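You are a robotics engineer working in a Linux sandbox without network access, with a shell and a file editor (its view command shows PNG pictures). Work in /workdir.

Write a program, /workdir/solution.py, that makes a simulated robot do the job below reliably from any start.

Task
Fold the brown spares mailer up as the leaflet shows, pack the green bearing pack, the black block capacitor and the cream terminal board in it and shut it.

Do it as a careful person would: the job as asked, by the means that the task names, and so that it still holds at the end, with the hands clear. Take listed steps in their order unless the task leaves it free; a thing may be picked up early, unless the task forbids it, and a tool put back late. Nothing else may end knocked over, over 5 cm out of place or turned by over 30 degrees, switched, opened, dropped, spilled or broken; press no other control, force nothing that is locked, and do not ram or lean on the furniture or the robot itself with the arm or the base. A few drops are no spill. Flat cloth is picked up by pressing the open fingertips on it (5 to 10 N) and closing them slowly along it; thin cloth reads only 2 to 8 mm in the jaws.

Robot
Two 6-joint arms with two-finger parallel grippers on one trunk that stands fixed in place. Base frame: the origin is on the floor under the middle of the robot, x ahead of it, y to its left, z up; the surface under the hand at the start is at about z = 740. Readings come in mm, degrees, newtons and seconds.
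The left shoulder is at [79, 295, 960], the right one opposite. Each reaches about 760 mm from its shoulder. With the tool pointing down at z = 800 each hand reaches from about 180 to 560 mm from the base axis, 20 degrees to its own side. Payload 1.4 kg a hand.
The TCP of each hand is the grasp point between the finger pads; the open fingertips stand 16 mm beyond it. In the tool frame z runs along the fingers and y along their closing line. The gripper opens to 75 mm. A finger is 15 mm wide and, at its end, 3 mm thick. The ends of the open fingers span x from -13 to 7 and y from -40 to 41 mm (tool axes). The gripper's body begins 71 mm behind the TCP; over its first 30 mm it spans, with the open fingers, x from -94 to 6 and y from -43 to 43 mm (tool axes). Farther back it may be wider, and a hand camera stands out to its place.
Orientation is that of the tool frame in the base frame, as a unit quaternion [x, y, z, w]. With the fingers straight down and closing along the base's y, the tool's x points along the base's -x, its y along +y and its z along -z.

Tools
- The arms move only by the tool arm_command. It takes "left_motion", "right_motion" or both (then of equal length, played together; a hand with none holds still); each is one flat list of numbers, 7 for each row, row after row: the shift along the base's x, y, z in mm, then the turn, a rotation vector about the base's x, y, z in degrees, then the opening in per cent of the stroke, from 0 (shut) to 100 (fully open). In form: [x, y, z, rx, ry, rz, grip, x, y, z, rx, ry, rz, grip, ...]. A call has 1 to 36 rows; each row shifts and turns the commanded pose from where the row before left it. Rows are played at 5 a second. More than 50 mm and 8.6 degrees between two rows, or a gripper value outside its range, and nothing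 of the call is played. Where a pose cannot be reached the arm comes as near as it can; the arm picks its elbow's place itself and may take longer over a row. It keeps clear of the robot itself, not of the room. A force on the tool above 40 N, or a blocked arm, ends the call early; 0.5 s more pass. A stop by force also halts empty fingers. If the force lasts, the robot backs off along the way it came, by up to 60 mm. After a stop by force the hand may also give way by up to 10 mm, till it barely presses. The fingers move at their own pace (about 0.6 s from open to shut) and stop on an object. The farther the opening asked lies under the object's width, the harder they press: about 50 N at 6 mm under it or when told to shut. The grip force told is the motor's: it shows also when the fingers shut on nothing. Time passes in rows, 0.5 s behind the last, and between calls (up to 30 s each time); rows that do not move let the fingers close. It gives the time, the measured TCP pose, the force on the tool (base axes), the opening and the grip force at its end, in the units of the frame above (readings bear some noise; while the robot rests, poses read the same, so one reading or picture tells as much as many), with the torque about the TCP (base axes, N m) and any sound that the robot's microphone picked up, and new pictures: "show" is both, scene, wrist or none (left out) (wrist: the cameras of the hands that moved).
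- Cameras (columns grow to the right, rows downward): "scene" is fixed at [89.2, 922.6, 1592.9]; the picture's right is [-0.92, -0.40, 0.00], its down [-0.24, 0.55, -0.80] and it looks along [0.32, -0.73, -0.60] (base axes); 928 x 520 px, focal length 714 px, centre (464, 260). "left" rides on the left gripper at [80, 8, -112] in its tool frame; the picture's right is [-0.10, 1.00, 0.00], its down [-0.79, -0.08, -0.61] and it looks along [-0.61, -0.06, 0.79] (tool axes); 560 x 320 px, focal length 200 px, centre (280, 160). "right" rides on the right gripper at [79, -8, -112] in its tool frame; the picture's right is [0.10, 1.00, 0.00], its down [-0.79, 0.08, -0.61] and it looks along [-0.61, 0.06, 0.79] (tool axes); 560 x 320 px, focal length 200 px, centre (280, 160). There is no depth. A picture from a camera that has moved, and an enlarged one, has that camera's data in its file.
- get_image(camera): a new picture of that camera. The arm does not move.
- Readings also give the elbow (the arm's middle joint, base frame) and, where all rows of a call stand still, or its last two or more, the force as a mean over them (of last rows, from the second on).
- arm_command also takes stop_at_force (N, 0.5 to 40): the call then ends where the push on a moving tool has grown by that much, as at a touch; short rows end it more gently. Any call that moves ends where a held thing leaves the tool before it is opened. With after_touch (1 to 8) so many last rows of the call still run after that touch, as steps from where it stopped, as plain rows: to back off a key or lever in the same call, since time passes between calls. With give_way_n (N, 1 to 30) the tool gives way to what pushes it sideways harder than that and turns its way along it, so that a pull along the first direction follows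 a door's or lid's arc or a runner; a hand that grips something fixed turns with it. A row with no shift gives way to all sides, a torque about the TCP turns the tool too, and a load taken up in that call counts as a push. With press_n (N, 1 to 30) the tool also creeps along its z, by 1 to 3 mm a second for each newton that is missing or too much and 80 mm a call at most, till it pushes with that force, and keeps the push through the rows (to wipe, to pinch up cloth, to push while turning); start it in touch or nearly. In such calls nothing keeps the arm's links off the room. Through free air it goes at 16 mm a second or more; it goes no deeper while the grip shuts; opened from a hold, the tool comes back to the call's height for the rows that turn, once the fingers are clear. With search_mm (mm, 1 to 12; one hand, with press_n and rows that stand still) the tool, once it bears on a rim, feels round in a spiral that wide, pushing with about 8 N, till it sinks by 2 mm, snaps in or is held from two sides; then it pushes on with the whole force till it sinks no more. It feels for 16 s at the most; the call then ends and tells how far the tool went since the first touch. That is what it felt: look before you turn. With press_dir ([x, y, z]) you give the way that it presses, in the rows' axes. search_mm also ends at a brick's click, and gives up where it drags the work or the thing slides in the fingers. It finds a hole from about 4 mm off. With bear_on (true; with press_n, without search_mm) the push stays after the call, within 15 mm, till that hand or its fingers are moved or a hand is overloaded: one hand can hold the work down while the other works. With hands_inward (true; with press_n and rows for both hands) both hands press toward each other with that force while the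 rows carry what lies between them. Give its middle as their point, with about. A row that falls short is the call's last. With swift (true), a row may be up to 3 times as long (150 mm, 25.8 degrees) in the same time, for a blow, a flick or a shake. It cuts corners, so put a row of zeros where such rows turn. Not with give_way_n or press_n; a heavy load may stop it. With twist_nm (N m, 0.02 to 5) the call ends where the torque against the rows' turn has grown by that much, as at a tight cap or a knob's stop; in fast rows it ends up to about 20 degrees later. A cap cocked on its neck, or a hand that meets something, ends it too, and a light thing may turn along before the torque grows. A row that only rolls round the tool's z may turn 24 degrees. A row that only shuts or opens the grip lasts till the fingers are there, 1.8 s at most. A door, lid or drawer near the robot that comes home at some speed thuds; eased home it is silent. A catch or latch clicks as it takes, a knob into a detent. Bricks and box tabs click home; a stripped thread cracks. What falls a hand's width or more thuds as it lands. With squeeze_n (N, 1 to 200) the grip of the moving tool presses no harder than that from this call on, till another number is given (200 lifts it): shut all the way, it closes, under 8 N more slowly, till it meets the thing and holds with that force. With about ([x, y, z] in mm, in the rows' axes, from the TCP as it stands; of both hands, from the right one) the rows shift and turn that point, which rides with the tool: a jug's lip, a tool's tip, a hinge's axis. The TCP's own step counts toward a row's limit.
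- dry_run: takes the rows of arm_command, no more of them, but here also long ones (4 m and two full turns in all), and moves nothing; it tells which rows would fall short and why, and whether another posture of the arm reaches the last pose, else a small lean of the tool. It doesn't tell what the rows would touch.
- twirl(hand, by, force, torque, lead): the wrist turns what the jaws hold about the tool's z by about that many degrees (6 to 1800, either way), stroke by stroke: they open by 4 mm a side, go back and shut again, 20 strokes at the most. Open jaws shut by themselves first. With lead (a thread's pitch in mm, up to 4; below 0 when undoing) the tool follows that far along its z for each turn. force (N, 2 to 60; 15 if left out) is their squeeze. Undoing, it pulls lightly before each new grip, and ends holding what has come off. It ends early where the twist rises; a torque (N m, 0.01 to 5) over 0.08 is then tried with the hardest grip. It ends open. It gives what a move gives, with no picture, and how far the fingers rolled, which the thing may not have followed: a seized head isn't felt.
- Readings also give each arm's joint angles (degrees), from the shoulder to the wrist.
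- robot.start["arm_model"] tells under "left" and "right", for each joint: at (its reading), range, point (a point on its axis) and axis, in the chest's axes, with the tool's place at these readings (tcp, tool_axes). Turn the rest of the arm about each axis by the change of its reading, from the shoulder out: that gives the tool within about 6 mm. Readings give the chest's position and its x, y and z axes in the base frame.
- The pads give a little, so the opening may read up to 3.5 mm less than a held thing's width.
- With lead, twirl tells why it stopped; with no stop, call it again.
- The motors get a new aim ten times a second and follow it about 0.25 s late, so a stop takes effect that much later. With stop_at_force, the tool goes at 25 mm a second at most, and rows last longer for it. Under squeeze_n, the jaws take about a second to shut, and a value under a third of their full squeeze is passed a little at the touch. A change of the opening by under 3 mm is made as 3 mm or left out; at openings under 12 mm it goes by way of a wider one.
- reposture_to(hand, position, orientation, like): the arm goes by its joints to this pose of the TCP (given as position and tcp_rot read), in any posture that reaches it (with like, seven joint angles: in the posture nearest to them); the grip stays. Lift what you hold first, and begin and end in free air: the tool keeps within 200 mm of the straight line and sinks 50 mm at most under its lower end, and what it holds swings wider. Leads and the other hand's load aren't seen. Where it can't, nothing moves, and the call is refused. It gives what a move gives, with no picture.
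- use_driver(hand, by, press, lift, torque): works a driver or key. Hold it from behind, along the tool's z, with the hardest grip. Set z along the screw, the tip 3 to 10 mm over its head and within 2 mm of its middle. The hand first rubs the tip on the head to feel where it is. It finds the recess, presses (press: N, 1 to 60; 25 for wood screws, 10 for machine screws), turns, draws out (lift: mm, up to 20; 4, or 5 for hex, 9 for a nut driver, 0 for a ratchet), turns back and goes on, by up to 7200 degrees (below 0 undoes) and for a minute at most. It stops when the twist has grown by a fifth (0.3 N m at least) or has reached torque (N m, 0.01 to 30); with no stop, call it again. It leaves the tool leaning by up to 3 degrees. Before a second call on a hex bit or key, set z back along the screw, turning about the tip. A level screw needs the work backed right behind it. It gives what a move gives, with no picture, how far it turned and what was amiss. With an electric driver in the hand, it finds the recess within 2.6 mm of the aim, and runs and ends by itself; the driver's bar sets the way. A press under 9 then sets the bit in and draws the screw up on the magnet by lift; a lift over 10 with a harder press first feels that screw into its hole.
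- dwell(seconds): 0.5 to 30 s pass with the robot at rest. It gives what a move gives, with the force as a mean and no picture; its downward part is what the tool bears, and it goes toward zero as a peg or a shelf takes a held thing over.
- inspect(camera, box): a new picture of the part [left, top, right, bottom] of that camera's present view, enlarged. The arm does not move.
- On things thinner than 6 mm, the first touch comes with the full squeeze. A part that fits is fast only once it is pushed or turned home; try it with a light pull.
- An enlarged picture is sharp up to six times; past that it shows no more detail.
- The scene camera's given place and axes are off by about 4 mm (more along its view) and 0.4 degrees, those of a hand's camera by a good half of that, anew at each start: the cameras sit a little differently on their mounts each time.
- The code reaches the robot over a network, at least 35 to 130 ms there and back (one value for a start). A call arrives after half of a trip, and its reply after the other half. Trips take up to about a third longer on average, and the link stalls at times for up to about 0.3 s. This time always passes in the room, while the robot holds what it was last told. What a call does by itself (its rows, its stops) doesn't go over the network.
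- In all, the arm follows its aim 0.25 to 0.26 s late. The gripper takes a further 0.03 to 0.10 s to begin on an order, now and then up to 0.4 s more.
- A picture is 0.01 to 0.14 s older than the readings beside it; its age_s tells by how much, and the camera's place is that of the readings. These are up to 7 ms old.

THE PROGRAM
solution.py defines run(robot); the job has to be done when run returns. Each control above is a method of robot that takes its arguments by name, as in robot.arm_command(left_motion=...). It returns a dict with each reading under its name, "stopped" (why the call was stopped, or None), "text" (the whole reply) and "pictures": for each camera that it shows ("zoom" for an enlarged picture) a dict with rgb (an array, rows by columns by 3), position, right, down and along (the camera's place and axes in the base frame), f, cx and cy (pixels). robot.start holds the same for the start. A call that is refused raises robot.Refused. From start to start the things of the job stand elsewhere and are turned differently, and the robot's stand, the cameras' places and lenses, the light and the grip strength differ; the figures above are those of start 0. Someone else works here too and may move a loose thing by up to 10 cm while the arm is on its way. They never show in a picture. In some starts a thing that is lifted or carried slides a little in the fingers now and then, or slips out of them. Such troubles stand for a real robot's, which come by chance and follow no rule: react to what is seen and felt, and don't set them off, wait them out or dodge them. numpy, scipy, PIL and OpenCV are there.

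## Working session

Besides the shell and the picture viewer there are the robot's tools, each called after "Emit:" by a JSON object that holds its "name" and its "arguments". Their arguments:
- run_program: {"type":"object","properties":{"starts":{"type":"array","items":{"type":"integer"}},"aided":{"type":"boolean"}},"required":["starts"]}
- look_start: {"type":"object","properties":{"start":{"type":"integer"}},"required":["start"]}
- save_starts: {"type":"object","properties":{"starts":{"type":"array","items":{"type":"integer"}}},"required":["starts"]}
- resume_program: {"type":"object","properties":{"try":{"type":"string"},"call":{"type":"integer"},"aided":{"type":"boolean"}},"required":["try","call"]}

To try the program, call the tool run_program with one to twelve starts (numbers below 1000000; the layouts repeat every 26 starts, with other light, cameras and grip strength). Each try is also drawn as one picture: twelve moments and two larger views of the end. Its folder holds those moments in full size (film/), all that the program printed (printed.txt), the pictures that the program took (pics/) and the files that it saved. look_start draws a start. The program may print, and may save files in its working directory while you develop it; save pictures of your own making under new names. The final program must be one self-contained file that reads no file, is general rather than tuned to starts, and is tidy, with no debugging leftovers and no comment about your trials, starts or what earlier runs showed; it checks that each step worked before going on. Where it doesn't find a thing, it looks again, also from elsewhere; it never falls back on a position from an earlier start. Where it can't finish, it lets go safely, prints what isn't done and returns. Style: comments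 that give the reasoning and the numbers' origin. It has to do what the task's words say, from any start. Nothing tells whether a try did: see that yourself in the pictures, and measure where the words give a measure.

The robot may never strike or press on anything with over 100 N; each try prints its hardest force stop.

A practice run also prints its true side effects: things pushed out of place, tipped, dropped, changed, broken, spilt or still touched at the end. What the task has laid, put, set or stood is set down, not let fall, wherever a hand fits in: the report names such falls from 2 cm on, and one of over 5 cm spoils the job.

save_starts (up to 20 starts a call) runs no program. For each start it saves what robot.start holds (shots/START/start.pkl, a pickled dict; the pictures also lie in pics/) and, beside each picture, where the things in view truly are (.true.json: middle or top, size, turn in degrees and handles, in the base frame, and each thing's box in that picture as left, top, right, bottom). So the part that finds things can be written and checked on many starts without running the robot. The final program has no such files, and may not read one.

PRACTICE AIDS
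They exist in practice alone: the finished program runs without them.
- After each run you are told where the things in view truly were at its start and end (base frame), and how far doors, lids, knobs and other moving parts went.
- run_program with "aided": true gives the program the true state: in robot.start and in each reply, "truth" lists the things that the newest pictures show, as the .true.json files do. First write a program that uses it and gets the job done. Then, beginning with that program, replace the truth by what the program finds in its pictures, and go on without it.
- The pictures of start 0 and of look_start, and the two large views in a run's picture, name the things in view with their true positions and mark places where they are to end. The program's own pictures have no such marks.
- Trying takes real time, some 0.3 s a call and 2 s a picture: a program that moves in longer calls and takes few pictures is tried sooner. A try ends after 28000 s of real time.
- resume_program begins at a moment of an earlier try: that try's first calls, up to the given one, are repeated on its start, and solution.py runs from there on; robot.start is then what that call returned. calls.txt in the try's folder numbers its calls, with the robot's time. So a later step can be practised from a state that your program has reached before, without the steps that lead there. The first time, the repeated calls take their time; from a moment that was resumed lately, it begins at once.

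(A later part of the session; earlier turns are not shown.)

```bash
cd /workdir; cat runs/*start18/printed.txt
```

```text
/workdir/runs/005_start18 ['.link', 'solution.py', 'printed.txt', 'pics']
start 0.0 None [276.1, 446.7, 1019.8] [   0.9 -179.9   -1.1] [0.3, 0.4, 1.3] [-29.2, 6.2, 0.0, 89.0, 84.6, 90.7, -28.6] 74.9 | R [302.9, -135.4, 992.2] 0.0
up50 1.1 None [274.9, 446.1, 1030.7] [   0.9 -180.    -1.3] [-3.5, -1.9, -5.5] [-29.2, 6.2, 0.0, 86.4, 87.0, 90.7, -28.6] 74.9 | R [289.3, -222.7, 1014.2] 1.3
t: 1.1
left_position: [274.9, 446.1, 1030.7]
left_tcp_rot: [-0.005, 1.0, 0.007, 0.0]
left_wrist_force: [-3.5, -1.9, -5.5]
left_torque: [0.01, -0.07, 0.0]
left_finger_gap: 74.9
left_grip_force: 0.1
left_joint angles: [-29.2, 6.2, 0.0, 86.4, 87.0, 90.7, -28.6]
left_elbow: [101.8, 323.9, 1222.0]
left hand out of reach, approached as far as the arm can: row 2 (row 2: joint 4 at its end (1 is at the shoulder); short by 6.0 mm and 0.0 degrees)
right_position: [289.3, -222.7, 1014.2]
right_tcp_rot: [0.011, 1.0, 0.005, 0.008]
right_wrist_force: [4.0, 1.1, 2.9]
right_torque: [0.01, -0.08, -0.05]
right_finger_gap: 74.9
right_grip_force: 0.2
right_joint angles: [15.4, 2.0, 0.0, 94.6, 82.4, 89.7, 16.7]
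right_elbow: [88.0, -292.2, 1224.0]
left joints allow a turn about the tool's z of: [90.0, -160.0]
right joints allow a turn about the tool's z of: [110.0, -140.0]
chest position: [0.0, -0.0, 959.9]
chest axes: [[1.0, 0.0, 0.0001], [0.0, 1.0, 0.0], [-0.0001, 0.0, 1.0]]
zero 2.1 None [274.1, 445.8, 1031.5] [   0.9 -179.8   -1.1] [-2.8, -3.8, -4.3] [-29.2, 6.2, 0.0, 86.3, 87.3, 90.7, -28.6] 74.9 | R [287.6, -224.9, 1013.3] 2.5
zero 3.1 None [274.1, 445.9, 1031.6] [   0.9 -179.8   -1.1] [-4.0, -2.5, -4.8] [-29.2, 6.2, 0.0, 86.3, 87.3, 90.7, -28.6] 74.9 | R [287.6, -224.9, 1013.2] 3.6
dwell 6.7 None [274.3, 446.0, 1031.8] [   0.9 -179.9   -1.1] [-4.3, -1.6, -3.7] [-29.2, 6.2, 0.0, 86.2, 87.3, 90.7, -28.6] 74.9 | R [287.3, -225.0, 1013.1] 6.9
tiles 9.6 None [274.5, 446.1, 1032.0] [   0.9 -179.9   -1.1] [-3.2, -2.4, -4.1] [-29.2, 6.2, 0.0, 86.2, 87.3, 90.7, -28.6] 74.9 | R [287.2, -225.0, 1013.0] 22.8
+2x 10.4 None [275.7, 446.5, 1033.7] [ -0.7 179.8   1.4] [-5.5, -3.4, -4.9] [-29.1, 6.3, 0.0, 85.7, 87.4, 90.7, -28.6] 74.9 | R [287.1, -225.0, 1013.0] 23.7
+2x 11.2 None [277.1, 446.6, 1032.7] [   0.5 -180.    -1.3] [-6.3, -1.1, -4.0] [-29.0, 6.7, 0.0, 85.5, 87.4, 90.7, -28.6] 74.9 | R [287.1, -225.0, 1013.0] 24.6
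+2x 12.1 None [279.5, 446.8, 1033.0] [ -0.4 179.9   1.3] [-5.9, -2.5, -5.1] [-28.8, 7.1, 0.0, 84.9, 87.5, 90.7, -28.6] 74.9 | R [287.1, -225.0, 1012.9] 25.5
+2x 12.9 None [280.2, 446.9, 1032.3] [   0.4 -179.9   -1.1] [-6.7, -2.2, -5.3] [-28.8, 7.4, 0.0, 84.8, 87.5, 90.7, -28.5] 74.9 | R [287.0, -225.1, 1012.9] 26.9
+2x 13.7 None [282.7, 447.0, 1032.4] [   0.4 -180.    -1.1] [-6.2, -3.1, -4.7] [-28.6, 7.9, 0.0, 84.2, 87.6, 90.7, -28.3] 74.9 | R [287.0, -225.1, 1012.9] 27.8
+2x 14.6 None [284.9, 447.4, 1032.9] [ -0.5 179.9   1.3] [-5.7, -2.7, -4.0] [-28.4, 8.2, 0.0, 83.6, 87.6, 90.7, -28.2] 74.9 | R [286.9, -225.2, 1012.9] 28.6
-2x 15.4 None [284.8, 447.5, 1032.9] [ -0.5 179.8   1.3] [-4.3, -1.7, -4.5] [-28.4, 8.2, 0.0, 83.7, 87.6, 90.7, -28.2] 74.9 | R [286.9, -225.2, 1012.8] 29.5
-2x 16.2 None [284.7, 447.6, 1032.8] [ -0.5 179.8   1.4] [-1.1, 0.1, -0.8] [-28.5, 8.2, 0.0, 83.7, 87.5, 90.7, -28.1] 74.9 | R [286.9, -225.2, 1012.8] 30.5
-2x 17.0 None [284.4, 448.2, 1032.7] [ -0.7 179.8   1.4] [1.8, 2.1, 1.7] [-28.6, 8.1, 0.0, 83.8, 87.5, 90.7, -28.1] 74.9 | R [286.8, -225.2, 1012.8] 31.3
-2x 17.8 None [284.2, 448.2, 1032.6] [ -0.7 179.8   1.4] [5.3, 2.5, 3.3] [-28.6, 8.1, 0.0, 83.9, 87.5, 90.7, -28.1] 74.9 | R [286.8, -225.2, 1012.8] 32.2
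-2x 18.7 None [283.5, 447.9, 1031.7] [   0.7 -180.    -1.3] [5.8, 2.6, 2.9] [-28.6, 8.1, 0.0, 84.1, 87.5, 90.7, -28.1] 74.9 | R [286.7, -225.2, 1012.8] 33.6
-2x 19.5 None [281.3, 447.3, 1031.0] [   0.9 -179.8   -1.1] [7.2, 1.2, 3.0] [-28.7, 7.8, 0.0, 84.7, 87.4, 90.7, -28.1] 74.9 | R [286.7, -225.2, 1012.7] 34.5
-3z 20.3 None [279.2, 446.3, 1028.8] [   0.9 -179.3   -0.5] [6.2, 2.6, 4.7] [-28.8, 7.7, 0.0, 85.3, 87.4, 90.7, -28.1] 74.9 | R [286.7, -225.2, 1012.7] 35.4
-3z 21.1 None [276.9, 445.1, 1026.3] [   0.9 -178.9   -0.4] [5.9, 2.0, 3.6] [-28.8, 7.4, 0.0, 86.3, 87.1, 90.7, -28.1] 74.9 | R [286.6, -225.2, 1012.7] 36.4
-3z 22.0 None [276.8, 445.1, 1023.7] [   1.1 -178.9   -0.4] [6.2, 1.9, 3.5] [-28.8, 7.3, 0.0, 87.1, 86.5, 90.7, -28.1] 74.9 | R [286.6, -225.2, 1012.7] 37.3
-3z 22.8 None [277.0, 445.8, 1021.3] [   1.3 -179.    -0.4] [6.1, 1.5, 3.1] [-28.9, 7.2, 0.0, 87.7, 85.9, 90.7, -28.1] 74.9 | R [286.6, -225.2, 1012.7] 38.3
+3z 23.6 None [277.3, 446.0, 1021.1] [   1.3 -179.1   -0.5] [4.5, 1.0, 1.1] [-28.9, 7.2, 0.0, 87.7, 85.7, 90.7, -28.1] 74.9 | R [286.5, -225.2, 1012.7] 39.2
+3z 24.4 None [277.1, 446.0, 1021.2] [   1.3 -179.1   -0.5] [0.7, -1.1, -1.8] [-28.9, 7.2, 0.0, 87.7, 85.8, 90.7, -28.1] 74.9 | R [286.5, -225.3, 1012.6] 40.7
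+3z 25.2 None [277.0, 445.8, 1023.6] [   1.3 -179.1   -0.5] [-1.0, -1.6, -4.1] [-28.9, 7.2, 0.0, 87.1, 86.3, 90.7, -28.1] 74.9 | R [286.5, -225.3, 1012.6] 41.6
+3z 26.1 None [276.4, 445.8, 1026.3] [   1.3 -179.    -0.5] [-2.2, -2.3, -2.7] [-28.9, 7.2, 0.0, 86.5, 87.0, 90.7, -28.1] 74.9 | R [286.4, -225.0, 1012.5] 42.6
-180y 33.9 None [277.4, 266.4, 1032.6] [  0.  179.8   0. ] [0.2, 1.5, 0.8] [7.3, -0.9, 0.0, 93.4, 87.3, 90.0, 7.3] 74.9 | R [286.1, -225.0, 1012.4] 50.1
-180z 38.1 None [275.3, 265.1, 859.9] [   0.7 -180.    -0.5] [0.3, -0.1, 1.8] [7.7, 4.7, 0.0, 128.2, 47.1, 90.3, 8.3] 0.0 | R [286.0, -225.1, 1012.3] 54.8
-30z 39.3 None [276.5, 264.5, 828.7] [   0.7 -179.9   -0.5] [0.4, -0.5, 2.1] [7.8, 9.1, 0.0, 131.6, 39.4, 90.3, 8.4] 0.0 | R [286.0, -225.1, 1012.3] 56.1
left hand would fall short: row 1 (row 1: joint 4 at its end (1 is at the shoulder); short by 33.0 mm and 0.0 degrees; no clear posture reaches the last pose from here; it does with the tool turned by [11.0, -10.0, 0.0] degrees about the base axes)
```

```bash
cd /workdir; cat > tmp/rect.py <<'E'
import json,glob,numpy as np,cv2
a=np.radians(-87);c=np.array([469,-72,743.])
R=np.array([[np.cos(a),-np.sin(a),0],[np.sin(a),np.cos(a),0],[0,0,1]])
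S=4
xs=np.arange(-225,225,1/S);ys=np.arange(290,-130,-1/S)
X,Y=np.meshgrid(xs,ys)
P=np.stack([X,Y,0*X],-1)@R.T+c
out=np.zeros(X.shape+(3,),np.uint8)
for f in ['runs/005_start18/pics/000_scene.json']+sorted(glob.glob('runs/005_start18/pics/*zoom.json')):
    j=json.load(open(f));im=cv2.imread(f[:-4]+'png')
    d=P-j['position'];z=d@j['along'];u=j['cx']+j['f']*(d@j['right'])/z-.5;v=j['cy']+j['f']*(d@j['down'])/z-.5
    m=(u>0)&(u<im.shape[1]-1)&(v>0)&(v<im.shape[0]-1)
    o=cv2.remap(im,u.astype('f4'),v.astype('f4'),cv2.INTER_LINEAR)
    out[m]=o[m]
print(j,im.shape)
cv2.imwrite('tmp/rect.png',out)
E
python3 tmp/rect.py
```

```text
{'position': [401.7, -817.2, 1411.3], 'right': [0.9976, -0.069, 0.0], 'down': [-0.0425, -0.615, -0.7874], 'along': [0.0543, 0.7855, -0.6165], 'f': 3443.2, 'cx': -638.8, 'cy': -511.3, 'age_s': 0.016} (520, 928, 3)
```

View /workdir/tmp/rect.png

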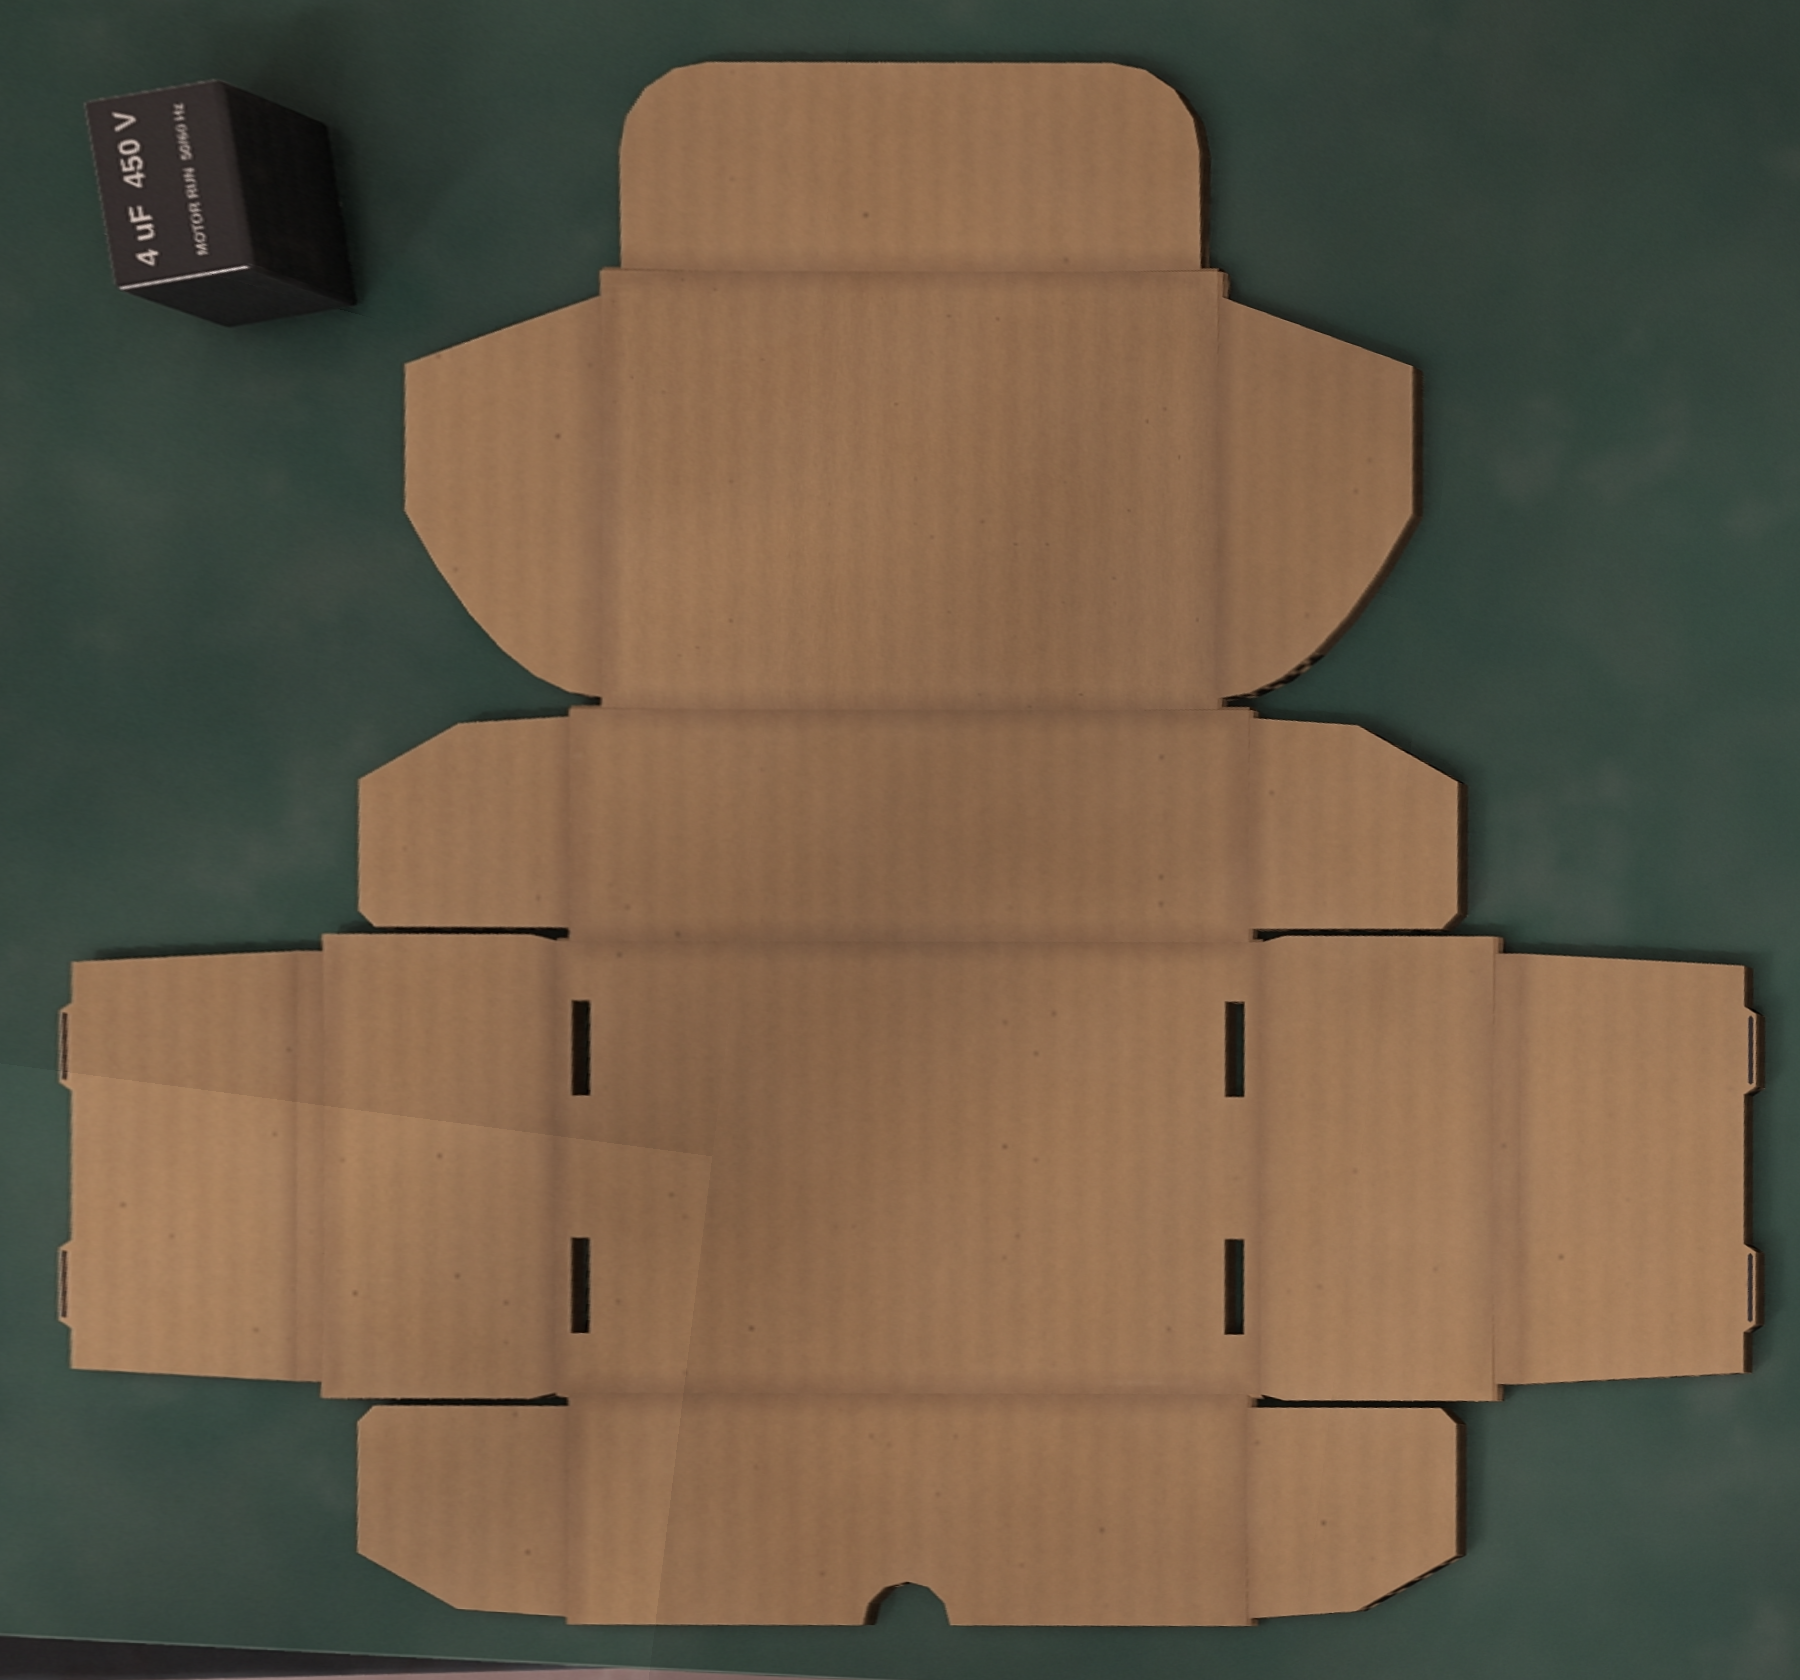

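```bash
cd /workdir
mkdir -p exp; cat > exp/base.py <<'E'
import numpy as np, time, os, pickle, json
from scipy.spatial.transform import Rotation as Rot
np.set_printoptions(precision=1,suppress=True,linewidth=200)
def rv(v): return Rot.from_rotvec(np.radians(v)).as_matrix()
def unit(v):
    v=np.asarray(v,float); return v/np.linalg.norm(v)
def tool(z,y):
    z=unit(z); y=np.asarray(y,float); y=unit(y-z*(y@z)); return np.column_stack([np.cross(y,z),y,z])
class Rig:
    def __init__(s,robot):
        s.robot=robot; s.r=robot.start; s.cmd={}; s.grip={}
        for h in ('left','right'):
            s.cmd[h]=s.pose(h); s.grip[h]=min(100,s.r[h+'_finger_gap']/.75)
        s.T={}; s.eat(s.r); s.log=[]
    def eat(s,r):
        for t in r.get('truth') or []:
            s.T[t['name'].replace('brown spares mailer ','')]=t
    def pose(s,h): return np.array(s.r[h+'_position']),Rot.from_quat(s.r[h+'_tcp_rot']).as_matrix()
    def line(s,a,b,speed,g0,g1,turn=40):
        (p0,R0),(p1,R1)=a,b
        w=Rot.from_matrix(R1@R0.T).as_rotvec(degrees=True)
        n=int(max(1,np.ceil(np.linalg.norm(p1-p0)/(speed/5)),np.ceil(np.linalg.norm(w)/(turn/5))))
        return [(p0+(p1-p0)*k/n,rv(w*k/n)@R0,g1) for k in range(1,n+1)]
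    def play(s,paths,**kw):
        n=max(len(v) for v in paths.values())
        for i in range(0,n,36):
            a={}
            for h,P in paths.items():
                rows=[]
                for k in range(i,min(n,i+36)):
                    p,R,g=P[min(k,len(P)-1)]
                    rows+=[*(p-s.cmd[h][0]),*Rot.from_matrix(R@s.cmd[h][1].T).as_rotvec(degrees=True),g]
                    s.cmd[h]=(p,R); s.grip[h]=g
                a[h+'_motion']=[float(x) for x in rows]
            s.r=s.robot.arm_command(**a,**kw); s.eat(s.r)
            for l in s.r['text'].split('\n'):
                if ':' not in l or 'reach' in l or 'stop' in l or 'sound' in l or 'heard' in l: print('  !!',l)
            if s.r['stopped']: print('  STOP',s.r['stopped']); break
    def go(s,h,p=None,R=None,g=None,speed=150,d=None,**kw):
        p=s.cmd[h][0] if p is None else np.array(p,float)
        if d is not None: p=p+d
        R=s.cmd[h][1] if R is None else R
        s.play({h:s.line(s.cmd[h],(p,R),speed,s.grip[h],s.grip[h] if g is None else g)},**kw)
    def show(s,tag,h):
        p,R=s.pose(h)
        print(f"{tag:10s} t{s.r['t']:.0f} {h[0]} p",p,'cmd-p',s.cmd[h][0]-p,'dR',Rot.from_matrix(s.cmd[h][1]@R.T).as_rotvec(degrees=True),'F',np.array(s.r[h+'_wrist_force']),'gap',s.r[h+'_finger_gap'])
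    def look(s,cam='scene',box=None):
        r=s.robot.inspect(camera=cam,box=[int(b) for b in box]) if box is not None else s.robot.get_image(camera=cam)
        s.eat(r); return r
    def zoom(s,p,w=160):
        c=s.scene; d=np.array(p)-c['position']; z=d@c['along']
        u=c['cx']+c['f']*(d@c['right'])/z; v=c['cy']+c['f']*(d@c['down'])/z
        h=w*520/928
        u=np.clip(u,w/2,928-w/2); v=np.clip(v,h/2,520-h/2)
        return s.look('scene',[u-w/2,v-h/2,u+w/2,v+h/2])
    def angles(s,r):
        o=[]
        for t in r.get('truth') or []:
            if 'now' in t: o.append(''.join(w[0] for w in t['name'].split()[3:])+(t['name'].split()[-1][1])+':%.0f'%t['now'])
            elif t['name']=='brown spares mailer': o.append(f"BOX{t['centre']} {t['yaw']} tilt{t['tilt']}")
        print('   ',' '.join(sorted(o)))
    def frame(s):
        m=s.T['brown spares mailer']; return np.array([*m['centre'][:2],740.]),rv([0,0,m['yaw']])
E
cat > exp/e1.py <<'E'
def run(robot):
    g=Rig(robot); g.scene=robot.start['pictures']['scene']
    c,B=g.frame(); W=lambda x,y,z: c+B@[x,y,z]
    ex,ey,ez=B.T
    # hold base with left
    RL=tool(-ez+0.3*ex+0.1*ey,-ex+0.5*ey*1)
    g.go('left',W(-20,0,120),RL,0)
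    g.show('above','left')
    for z in (40,25,20,15,10,5):
        g.go('left',W(-20,0,z),speed=60); g.show('z%d'%z,'left')
    RR=tool(-ez,-ex)
    g.go('right',W(230,0,100),RR,0)
    for z in (40,25,20,15,12,9):
        g.go('right',W(225,0,z),speed=60); g.show('z%d'%z,'right')
    g.angles(g.zoom(W(215,0,20)))
    g.look('right')
    for x in (218,212,208,204,200):
        g.go('right',W(x,0,9),speed=30); g.show('x%d'%x,'right')
    g.angles(g.zoom(W(215,0,20)))
    for z in (14,19,24,29,34):
        g.go('right',W(200,0,z),speed=30); g.show('z%d'%z,'right')
        g.angles(g.zoom(W(200,0,20)))
E
cat exp/base.py exp/e1.py > solution.py
```

```text
(no output)
```

Emit:
{"name": "run_program", "arguments": {"starts": [18], "aided": true}}

```text
start 18: the program ran to its end; ended at 29 s after 32 calls; force stops 0; side effects: sp box is still touched; picture: runs/006_start18/film.png
truly, at the start (base frame, mm): brown spares mailer middle [469.0, -72.0, 741.0], turned -87.0 degrees; green bearing pack middle [523.0, 262.0, 749.0], turned -70.0 degrees; brown spares mailer inside top [473.0, -72.0, 743.0], turned -87.0 degrees; black block capacitor middle [696.0, 104.0, 750.0], turned 13.0 degrees; cream terminal board middle [407.0, -386.0, 751.0], turned -152.0 degrees; brown spares mailer right front ear middle [391.0, -186.0, 741.0], turned to -0.0 degrees (shut 90.0, open 0.0); brown spares mailer front wall middle [384.0, -76.0, 741.0], turned to 0.0 degrees (shut 90.0, open 0.0); brown spares mailer right outer wall middle [475.0, -189.0, 741.0], turned to -0.0 degrees (shut 90.0, open 0.0); brown spares mailer left front ear middle [380.0, 33.0, 741.0], turned to -0.0 degrees (shut 90.0, open 0.0); brown spares mailer right wall top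 middle [477.0, -222.0, 741.0], turned to 0.0 degrees (shut 90.0, open 0.0); brown spares mailer right inner wall middle [478.0, -254.0, 741.0], turned to 0.0 degrees (shut 90.0, open 0.0); brown spares mailer left outer wall middle [463.0, 45.0, 741.0], turned to -0.0 degrees (shut 90.0, open 0.0); brown spares mailer right back ear middle [559.0, -178.0, 741.0], turned to 0.0 degrees (shut 90.0, open 0.0); brown spares mailer back wall middle [555.0, -68.0, 741.0], turned to -0.0 degrees (shut 90.0, open 0.0); brown spares mailer left wall top middle [462.0, 78.0, 741.0], turned to 0.0 degrees (shut 90.0, open 0.0); brown spares mailer left inner wall middle [460.0, 109.0, 741.0], turned to 0.0 degrees (shut 90.0, open 0.0)
truly, at the end (base frame, mm): brown spares mailer middle [469.0, -72.0, 741.0], turned -87.0 degrees; green bearing pack middle [523.0, 262.0, 749.0], turned -70.0 degrees; brown spares mailer inside top [473.0, -72.0, 743.0], turned -87.0 degrees; black block capacitor middle [696.0, 104.0, 750.0], turned 13.0 degrees; cream terminal board middle [407.0, -386.0, 751.0], turned -152.0 degrees; brown spares mailer right inner wall middle [478.0, -254.0, 741.0], turned to -0.0 degrees (shut 90.0, open 0.0); brown spares mailer right wall top middle [477.0, -222.0, 741.0], turned to -0.0 degrees (shut 90.0, open 0.0); brown spares mailer back wall middle [555.0, -68.0, 741.0], turned to 0.0 degrees (shut 90.0, open 0.0); brown spares mailer right outer wall middle [475.0, -190.0, 741.0], turned to 0.0 degrees (shut 90.0, open 0.0); brown spares mailer front wall middle [384.0, -76.0, 741.0], turned to 0.0 degrees (shut 90.0, open 0.0); brown spares mailer left outer wall middle [463.0, 45.0, 741.0], turned to 0.0 degrees (shut 90.0, open 0.0); brown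 spares mailer right front ear middle [391.0, -186.0, 742.0], turned to 0.0 degrees (shut 90.0, open 0.0); brown spares mailer left back ear middle [548.0, 42.0, 741.0], turned to 0.0 degrees (shut 90.0, open 0.0); brown spares mailer right back ear middle [559.0, -178.0, 741.0], turned to 0.0 degrees (shut 90.0, open 0.0); brown spares mailer left front ear middle [380.0, 33.0, 741.0], turned to 0.0 degrees (shut 90.0, open 0.0); brown spares mailer left wall top middle [462.0, 78.0, 741.0], turned to -0.0 degrees (shut 90.0, open 0.0)
truly, parts that move: brown spares mailer right front ear turns from 90 (shut) to 0 (open) degrees: -0 at the start, -0 to -0 on the way, 0 at the end; brown spares mailer front wall turns from 90 (shut) to 0 (open) degrees: 0 at the start, 0 to 0 on the way, 0 at the end; brown spares mailer right outer wall turns from 90 (shut) to 0 (open) degrees: -0 at the start, -0 to -0 on the way, 0 at the end; brown spares mailer left front ear turns from 90 (shut) to 0 (open) degrees: -0 at the start, -0 to -0 on the way, 0 at the end; brown spares mailer right wall top turns from 90 (shut) to 0 (open) degrees: 0 at the start, 0 to 0 on the way, -0 at the end; brown spares mailer right inner wall turns from 90 (shut) to 0 (open) degrees: 0 at the start, 0 to 0 on the way, -0 at the end; brown spares mailer left outer wall turns from 90 (shut) to 0 (open) degrees: -0 at the start, -0 to -0 on the way, 0 at the end; brown spares mailer right back ear turns from 90 (shut) to 0 (open) degrees: 0 at the start, 0 to 0 on the way, 0 at the end
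 p [ 484.7 -297.8  775.7] cmd-p [ -3.9   1.1 -10.7] dR [0.2 1.  0.3] F [ 0.  -0.9  2.2] gap 0.0
z20        t17 r p [ 486.  -297.8  771.3] cmd-p [ -5.2   1.1 -11.3] dR [0.2 1.3 0.3] F [ 0.1 -0.8  2.3] gap 0.0
z15        t18 r p [ 484.8 -297.7  764.7] cmd-p [-4.   1.  -9.7] dR [0.2 0.8 0.3] F [-1.8 -1.4  1.7] gap 0.0
z12        t19 r p [ 486.3 -297.7  762.7] cmd-p [ -5.5   1.  -10.7] dR [0.2 1.2 0.3] F [-1.7  0.1  2.3] gap 0.0
z9         t20 r p [ 486.7 -297.9  759.6] cmd-p [ -5.9   1.2 -10.6] dR [0.2 1.2 0.4] F [-0.2 -0.7  2.7] gap 0.0
    BOX[469.0, -72.0, 741.0] -87.0 tilt0 bwa:0 fwa:0 lbea:0 lfea:0 lowa:0 lwto:-0 rbea:0 rfea:0 riwa:-0 rowa:0 rwto:-0
x218       t21 r p [ 486.6 -292.   759.3] cmd-p [ -6.2   2.3 -10.3] dR [ 0.2  1.3 -0.2] F [ 1.1 -0.7  2.9] gap 0.0
x212       t22 r p [ 486.5 -286.3  758.8] cmd-p [-6.4  2.6 -9.8] dR [ 0.1  1.3 -0.2] F [-0.1  0.4  1.8] gap 0.0
x208       t23 r p [ 486.3 -282.6  759. ] cmd-p [ -6.4   2.9 -10. ] dR [ 0.1  1.3 -0.2] F [ 0.1 -0.8  2. ] gap 0.0
x204       t24 r p [ 486.1 -278.   759. ] cmd-p [ -6.4   2.3 -10. ] dR [ 0.1  1.3 -0.2] F [ 0.4 -0.4  2.5] gap 0.0
x200       t24 r p [ 485.4 -274.   758.8] cmd-p [-5.9  2.3 -9.8] dR [ 0.1  1.3 -0.2] F [ 0.4 -0.6  2.1] gap 0.0
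    BOX[469.0, -72.0, 741.0] -87.0 tilt0 bwa:0 fwa:0 lbea:0 lfea:0 lowa:0 lwto:-0 rbea:0 rfea:0 riwa:-0 rowa:0 rwto:-0
z14        t25 r p [ 485.2 -273.6  759.1] cmd-p [-5.7  1.9 -5.1] dR [-0.   1.1 -0.1] F [-0.9 -1.   1.4] gap 0.0
    BOX[469.0, -72.0, 741.0] -87.0 tilt0 bwa:0 fwa:0 lbea:0 lfea:0 lowa:0 lwto:-0 rbea:0 rfea:0 riwa:-0 rowa:0 rwto:-0
z19        t26 r p [ 483.9 -273.9  759.6] cmd-p [-4.4  2.2 -0.6] dR [ 0.1  0.8 -0.1] F [ 2.  -0.2  0.8] gap 0.0
    BOX[469.0, -72.0, 741.0] -87.0 tilt0 bwa:0 fwa:0 lbea:0 lfea:0 lowa:0 lwto:-0 rbea:0 rfea:0 riwa:-0 rowa:0 rwto:-0
z24        t27 r p [ 480.9 -274.   760.4] cmd-p [-1.4  2.3  3.6] dR [ 0.1  0.1 -0.1] F [ 1.  -0.7 -1.1] gap 0.0
    BOX[469.0, -72.0, 741.0] -87.0 tilt0 bwa:0 fwa:0 lbea:0 lfea:0 lowa:0 lwto:-0 rbea:0 rfea:0 riwa:-0 rowa:0 rwto:-0
z29        t28 r p [ 478.3 -273.9  761. ] cmd-p [1.2 2.2 8. ] dR [ 0.1 -0.5 -0.1] F [ 0.6 -1.  -2. ] gap 0.0
    BOX[469.0, -72.0, 741.0] -87.0 tilt0 bwa:0 fwa:0 lbea:0 lfea:0 lowa:0 lwto:-0 rbea:0 rfea:0 riwa:-0 rowa:0 rwto:-0
z34        t29 r p [ 475.1 -274.3  762.1] cmd-p [ 4.4  2.6 11.9] dR [ 0.1 -1.3 -0.1] F [-0.3 -1.7 -2.3] gap 0.0
    BOX[469.0, -72.0, 741.0] -87.0 tilt0 bwa:0 fwa:0 lbea:0 lfea:0 lowa:0 lwto:-0 rbea:0 rfea:0 riwa:-0 rowa:0 rwto:-0
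```

```bash
cd /workdir; head -16 runs/006_start18/printed.txt; ls runs/006_start18/pics; cat > m.py <<'E'
#!/usr/bin/env python3
# montage: m.py out cols width files...
import sys
from PIL import Image, ImageDraw
out,cols,w=sys.argv[1],int(sys.argv[2]),int(sys.argv[3]); F=sys.argv[4:]
h=w*520//928
W=Image.new('RGB',(cols*w,((len(F)+cols-1)//cols)*h))
for i,f in enumerate(F):
    im=Image.open(f).convert('RGB'); im.thumbnail((w,h)) if im.width>w else None
    if im.width<w*.9: im=im.resize((w,w*im.height//im.width))
    ImageDraw.Draw(im).text((3,3),f.split('/')[-1],fill=(255,255,0))
    W.paste(im,((i%cols)*w,(i//cols)*h))
W.save(out)
E
chmod +x m.py; ./m.py tmp/m.png 2 800 $(ls runs/006_start18/pics/*.png | sed -n '4p;5p;6p;$p')
```

```text
above      t4 l p [476.5 -53.5 866.9] cmd-p [-8.5  1.5 -6.9] dR [1.1 2.5 0.2] F [-4.8  4.4 -1.2] gap 0.0
z40        t6 l p [470.9 -50.4 794.5] cmd-p [ -2.9  -1.6 -14.5] dR [0.  1.  0.2] F [0.3 0.1 2.5] gap 0.0
z25        t8 l p [471.6 -51.4 780.2] cmd-p [ -3.6  -0.6 -15.2] dR [0.  1.1 0.3] F [-0.8  0.   1.8] gap 0.0
z20        t8 l p [473.4 -52.5 777.8] cmd-p [ -5.4   0.5 -17.8] dR [0.4 1.5 0.2] F [-0.3  0.2  3.3] gap 0.0
z15        t9 l p [472.9 -52.7 771.8] cmd-p [ -4.9   0.7 -16.8] dR [0.3 1.4 0.3] F [ 1.9 -1.   3.8] gap 0.0
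z10        t10 l p [472.5 -52.3 765.8] cmd-p [ -4.5   0.3 -15.8] dR [0.2 1.3 0.2] F [-0.8  1.4  3. ] gap 0.0
z5         t11 l p [473.2 -52.9 761.8] cmd-p [ -5.2   0.9 -16.8] dR [0.2 1.3 0.2] F [-0.6 -0.2  3.2] gap 0.0
z40        t15 r p [ 484.7 -297.6  791.5] cmd-p [ -3.9   0.9 -11.5] dR [0.2 0.9 0.4] F [ 0.  -0.4  2.5] gap 0.0
z25        t16 r p [ 484.7 -297.8  775.7] cmd-p [ -3.9   1.1 -10.7] dR [0.2 1.  0.3] F [ 0.  -0.9  2.2] gap 0.0
z20        t17 r p [ 486.  -297.8  771.3] cmd-p [ -5.2   1.1 -11.3] dR [0.2 1.3 0.3] F [ 0.1 -0.8  2.3] gap 0.0
z15        t18 r p [ 484.8 -297.7  764.7] cmd-p [-4.   1.  -9.7] dR [0.2 0.8 0.3] F [-1.8 -1.4  1.7] gap 0.0
z12        t19 r p [ 486.3 -297.7  762.7] cmd-p [ -5.5   1.  -10.7] dR [0.2 1.2 0.3] F [-1.7  0.1  2.3] gap 0.0
z9         t20 r p [ 486.7 -297.9  759.6] cmd-p [ -5.9   1.2 -10.6] dR [0.2 1.2 0.4] F [-0.2 -0.7  2.7] gap 0.0
    BOX[469.0, -72.0, 741.0] -87.0 tilt0 bwa:0 fwa:0 lbea:0 lfea:0 lowa:0 lwto:-0 rbea:0 rfea:0 riwa:-0 rowa:0 rwto:-0
x218       t21 r p [ 486.6 -292.   759.3] cmd-p [ -6.2   2.3 -10.3] dR [ 0.2  1.3 -0.2] F [ 1.1 -0.7  2.9] gap 0.0
x212       t22 r p [ 486.5 -286.3  758.8] cmd-p [-6.4  2.6 -9.8] dR [ 0.1  1.3 -0.2] F [-0.1  0.4  1.8] gap 0.0
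000_left.json
000_left.png
000_right.json
000_right.png
000_scene.json
000_scene.png
018_zoom.json
018_zoom.png
019_right.json
019_right.png
026_zoom.json
026_zoom.png
028_zoom.json
028_zoom.png
030_zoom.json
030_zoom.png
032_zoom.json
032_zoom.png
034_zoom.json
034_zoom.png
036_zoom.json
036_zoom.png
```

View /workdir/tmp/m.png

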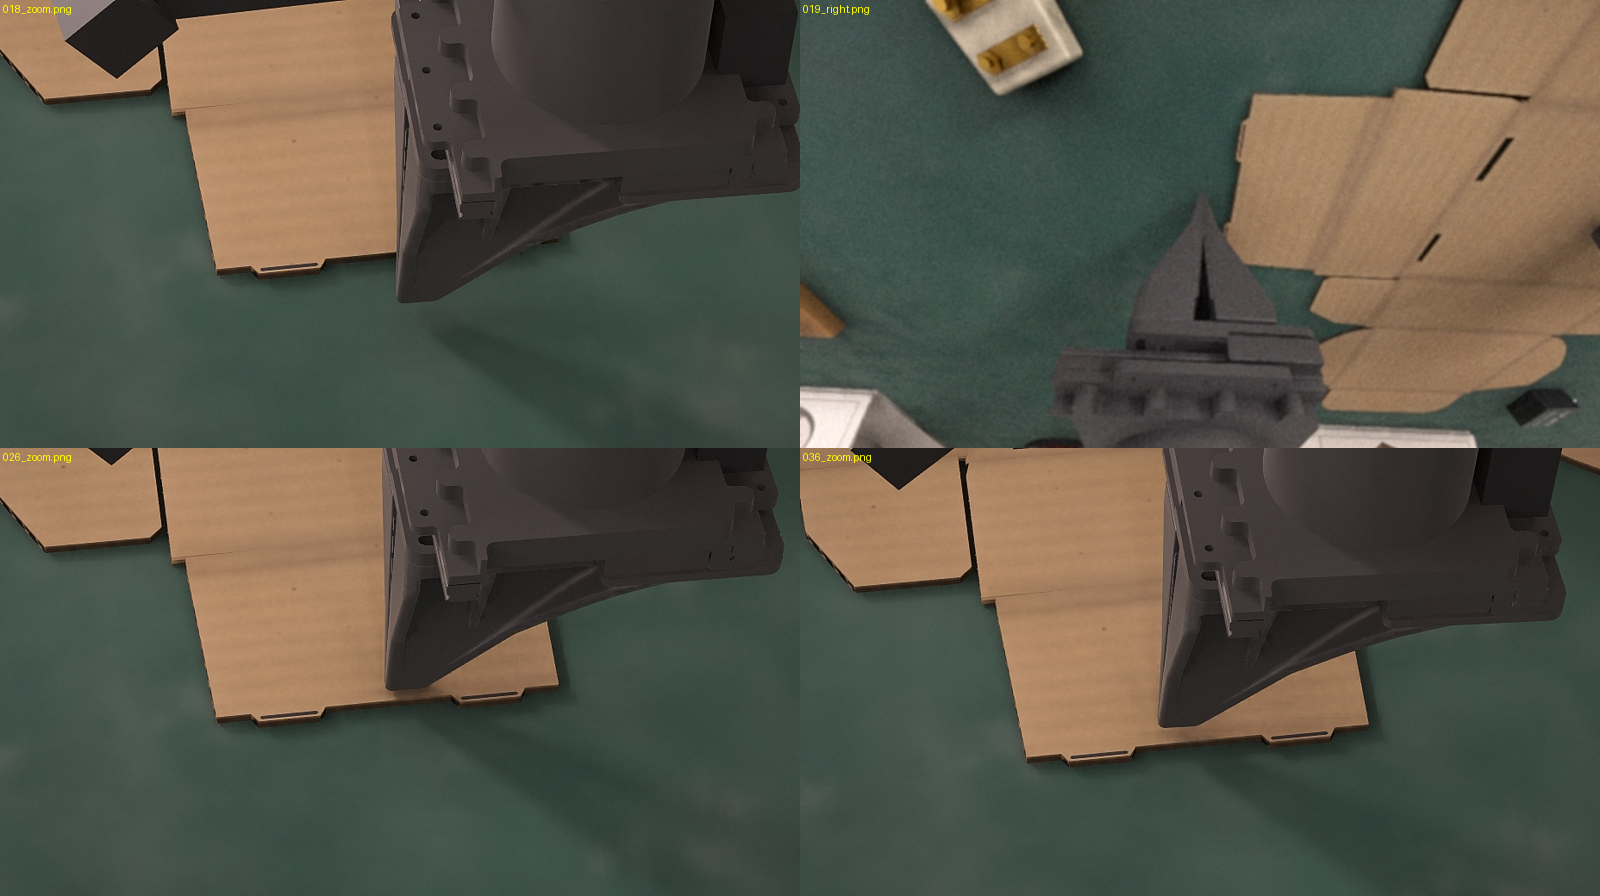

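```bash
cd /workdir; cat > exp/kin.py <<'E'
USED=[0,1,3,4,5,6]
def axrot(a,t):
    c,s=np.cos(t),np.sin(t); x,y,z=a; k=1-c
    return np.array([[c+x*x*k,x*y*k-z*s,x*z*k+y*s],[y*x*k+z*s,c+y*y*k,y*z*k-x*s],[z*x*k-y*s,z*y*k+x*s,c+z*z*k]])
def logR(R):
    return Rot.from_matrix(R).as_rotvec()
class Kin:
    def __init__(s,start,h):
        m=start['arm_model'][h]; o=np.array([0,0,960.])
        s.q0=np.array(m['at'])[USED]; s.lim=np.array(m['range'])[USED]
        s.pt=np.array(m['point'])[USED]+o; s.ax=np.array([unit(m['axis'][i]) for i in USED])
        s.p0=np.array(m['tcp'])+o; u,_,v=np.linalg.svd(np.array(m['tool_axes']).T); s.R0=u@v
    def fk(s,q,full=False):
        R=np.eye(3); t=np.zeros(3); P=[];A=[]
        for i in range(6):
            P.append(R@s.pt[i]+t); A.append(R@s.ax[i])
            Q=axrot(s.ax[i],np.radians(q[i]-s.q0[i])); t=t+R@(s.pt[i]-Q@s.pt[i]); R=R@Q
        p=R@s.p0+t; R=R@s.R0
        if not full: return p,R
        P=np.array(P);A=np.array(A)
        return p,R,np.vstack([np.cross(A,p-P).T,A.T]),P,A
    def ik(s,p,R,q,n=40):
        q=np.array(q,float)
        for _ in range(n):
            p1,R1,J,_,_=s.fk(q,True); e=np.r_[p-p1,200*logR(R@R1.T)]
            if np.linalg.norm(e)<.02: break
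            J=J*np.array([1,1,1,200,200,200])[:,None]
            d=np.degrees(np.linalg.solve(J.T@J+4*np.eye(6),J.T@e))
            q=np.clip(q+d*min(1,20/np.abs(d).max()),s.lim[:,0],s.lim[:,1])
        return q,np.linalg.norm(e)
E
cat > exp/e2.py <<'E'
def run(robot):
    g=Rig(robot); g.scene=robot.start['pictures']['scene']
    K={h:Kin(robot.start,h) for h in ('left','right')}
    c,B=g.frame(); W=lambda x,y,z: c+B@[x,y,z]
    ex,ey,ez=B.T
    Q=lambda h: np.array(g.r[h+'_joint angles'])[USED]
    rng=np.random.default_rng(0); D=[]
    def rec(tag,qc,pic=None):
        D.append(dict(tag=tag,qc={h:qc[h].copy() for h in qc},r={k:v for k,v in g.r.items() if k not in('pictures','truth','text')},pic=pic))
    qc={h:K[h].ik(*g.cmd[h],Q(h))[0] for h in K}
    def jgo(q1,speed=25):
        n=int(max(1,np.ceil(max(np.abs(q1[h]-qc[h]).max() for h in q1)/(speed/5))))
        g.play({h:[(*K[h].fk(qc[h]+(q1[h]-qc[h])*k/n),g.grip[h]) for k in range(1,n+1)] for h in q1})
        qc.update(q1)
    for base in ([(330,230,880),(330,-260,880)],[(490,230,830),(490,-260,830)]):
        q0={h:K[h].ik(np.array(b,float),tool([0,0,-1],[0,1,0]),qc[h])[0] for h,b in zip(K,base)}
        jgo(q0); rec('f',qc)
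        for k in range(1,41):
            tri=np.abs((k/20+.25)%1*4-2)-1
            jgo({h:q0[h]-tri*np.array([2.5,2.5,2.5,5,5,5])*([1,1,1,1,1,1] if k<=20 else [1,1,-1,1,-1,1]) for h in K}); rec('f',qc)
    park={'left':K['left'].ik(np.array([330,330,950.]),tool([0,0,-1],[0,1,0]),qc['left'])[0],'right':K['right'].ik(np.array([300,-420,950.]),tool([0,0,-1],[0,1,0]),qc['right'])[0]}
    jgo(park)
    for h,sg in (('left',1),('right',-1)):
        n=0
        while n<22:
            p=W(rng.uniform(-60,170)*-sg,rng.uniform(-110,80),rng.uniform(60,130))
            z=unit([rng.uniform(-.1,.7),-sg*rng.uniform(-.2,.9),-1])
            R=tool(z,rv([0,0,rng.uniform(-60,60)-sg*40])@[0,1,0])
            q,e=K[h].ik(p,R,qc[h])
            if e>.1 or (q<K[h].lim[:,0]+6).any() or (q>K[h].lim[:,1]-6).any(): continue
            n+=1
            g.grip[h]=[0,100][n%2]
            jgo({h:q},speed=22)
            r=g.look(h); rec(h,qc,r['pictures'][h])
            if n%4<2: g.zoom(g.pose(h)[0]+[0,0,20],200)
        jgo({h:park[h]})
    pickle.dump(D,open('D.pkl','wb'))
E
cat exp/base.py exp/kin.py exp/e2.py > solution.py
```

```text
(no output)
```

Emit:
{"name": "run_program", "arguments": {"starts": [18], "aided": true}}

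```text
start 18: the program ran to its end; ended at 226 s after 195 calls; force stops 0; side effects: none; picture: runs/007_start18/film.png
truly, at the start (base frame, mm): brown spares mailer middle [469.0, -72.0, 741.0], turned -87.0 degrees; green bearing pack middle [523.0, 262.0, 749.0], turned -70.0 degrees; brown spares mailer inside top [473.0, -72.0, 743.0], turned -87.0 degrees; black block capacitor middle [696.0, 104.0, 750.0], turned 13.0 degrees; cream terminal board middle [407.0, -386.0, 751.0], turned -152.0 degrees; brown spares mailer right front ear middle [391.0, -186.0, 741.0], turned to -0.0 degrees (shut 90.0, open 0.0); brown spares mailer front wall middle [384.0, -76.0, 741.0], turned to 0.0 degrees (shut 90.0, open 0.0); brown spares mailer right outer wall middle [475.0, -189.0, 741.0], turned to -0.0 degrees (shut 90.0, open 0.0); brown spares mailer left front ear middle [380.0, 33.0, 741.0], turned to -0.0 degrees (shut 90.0, open 0.0); brown spares mailer right wall top middle [477.0, -222.0, 741.0], turned to 0.0 degrees (shut 90.0, open 0.0); brown spares mailer right inner wall middle [478.0, -254.0, 741.0], turned to 0.0 degrees (shut 90.0, open 0.0); brown spares mailer left outer wall middle [463.0, 45.0, 741.0], turned to -0.0 degrees (shut 90.0, open 0.0); brown spares mailer right back ear middle [559.0, -178.0, 741.0], turned to 0.0 degrees (shut 90.0, open 0.0); brown spares mailer back wall middle [555.0, -68.0, 741.0], turned to -0.0 degrees (shut 90.0, open 0.0); brown spares mailer left wall top middle [462.0, 78.0, 741.0], turned to 0.0 degrees (shut 90.0, open 0.0); brown spares mailer left inner wall middle [460.0, 109.0, 741.0], turned to 0.0 degrees (shut 90.0, open 0.0)
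truly, at the end (base frame, mm): brown spares mailer middle [469.0, -72.0, 741.0], turned -87.0 degrees; green bearing pack middle [523.0, 262.0, 749.0], turned -70.0 degrees; brown spares mailer inside top [473.0, -72.0, 743.0], turned -87.0 degrees; black block capacitor middle [696.0, 104.0, 750.0], turned 13.0 degrees; cream terminal board middle [407.0, -386.0, 751.0], turned -152.0 degrees; brown spares mailer right inner wall middle [478.0, -254.0, 741.0], turned to 0.0 degrees (shut 90.0, open 0.0); brown spares mailer right front ear middle [391.0, -186.0, 741.0], turned to -0.0 degrees (shut 90.0, open 0.0); curved phase paper middle [502.0, -610.0, 770.0], turned 0.0 degrees; brown spares mailer right wall top middle [477.0, -222.0, 741.0], turned to 0.0 degrees (shut 90.0, open 0.0); brown spares mailer left inner wall middle [460.0, 109.0, 741.0], turned to 0.0 degrees (shut 90.0, open 0.0); brown spares mailer right outer wall middle [475.0, -189.0, 741.0], turned to -0.0 degrees (shut 90.0, open 0.0); brown spares mailer left wall top middle [462.0, 78.0, 741.0], turned to 0.0 degrees (shut 90.0, open 0.0); curved phase paper middle [542.0, -610.0, 770.0], turned 0.0 degrees; brown spares mailer left front ear middle [380.0, 33.0, 741.0], turned to -0.0 degrees (shut 90.0, open 0.0); brown spares mailer left outer wall middle [463.0, 45.0, 741.0], turned to -0.0 degrees (shut 90.0, open 0.0); phase paper holder middle [560.0, -610.0, 752.0], turned 0.0 degrees
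truly, parts that move: brown spares mailer right front ear turns from 90 (shut) to 0 (open) degrees: -0 at the start, -0 to -0 on the way, -0 at the end; brown spares mailer front wall turns from 90 (shut) to 0 (open) degrees: 0 at the start, 0 to 0 on the way, 0 at the end; brown spares mailer right outer wall turns from 90 (shut) to 0 (open) degrees: -0 at the start, -0 to -0 on the way, -0 at the end; brown spares mailer left front ear turns from 90 (shut) to 0 (open) degrees: -0 at the start, -0 to -0 on the way, -0 at the end; brown spares mailer right wall top turns from 90 (shut) to 0 (open) degrees: 0 at the start, 0 to 0 on the way, 0 at the end; brown spares mailer right inner wall turns from 90 (shut) to 0 (open) degrees: 0 at the start, 0 to 0 on the way, 0 at the end; brown spares mailer left outer wall turns from 90 (shut) to 0 (open) degrees: -0 at the start, -0 to -0 on the way, -0 at the end; brown spares mailer right back ear turns from 90 (shut) to 0 (open) degrees: 0 at the start, 0 to 0 on the way, 0 at the end
```

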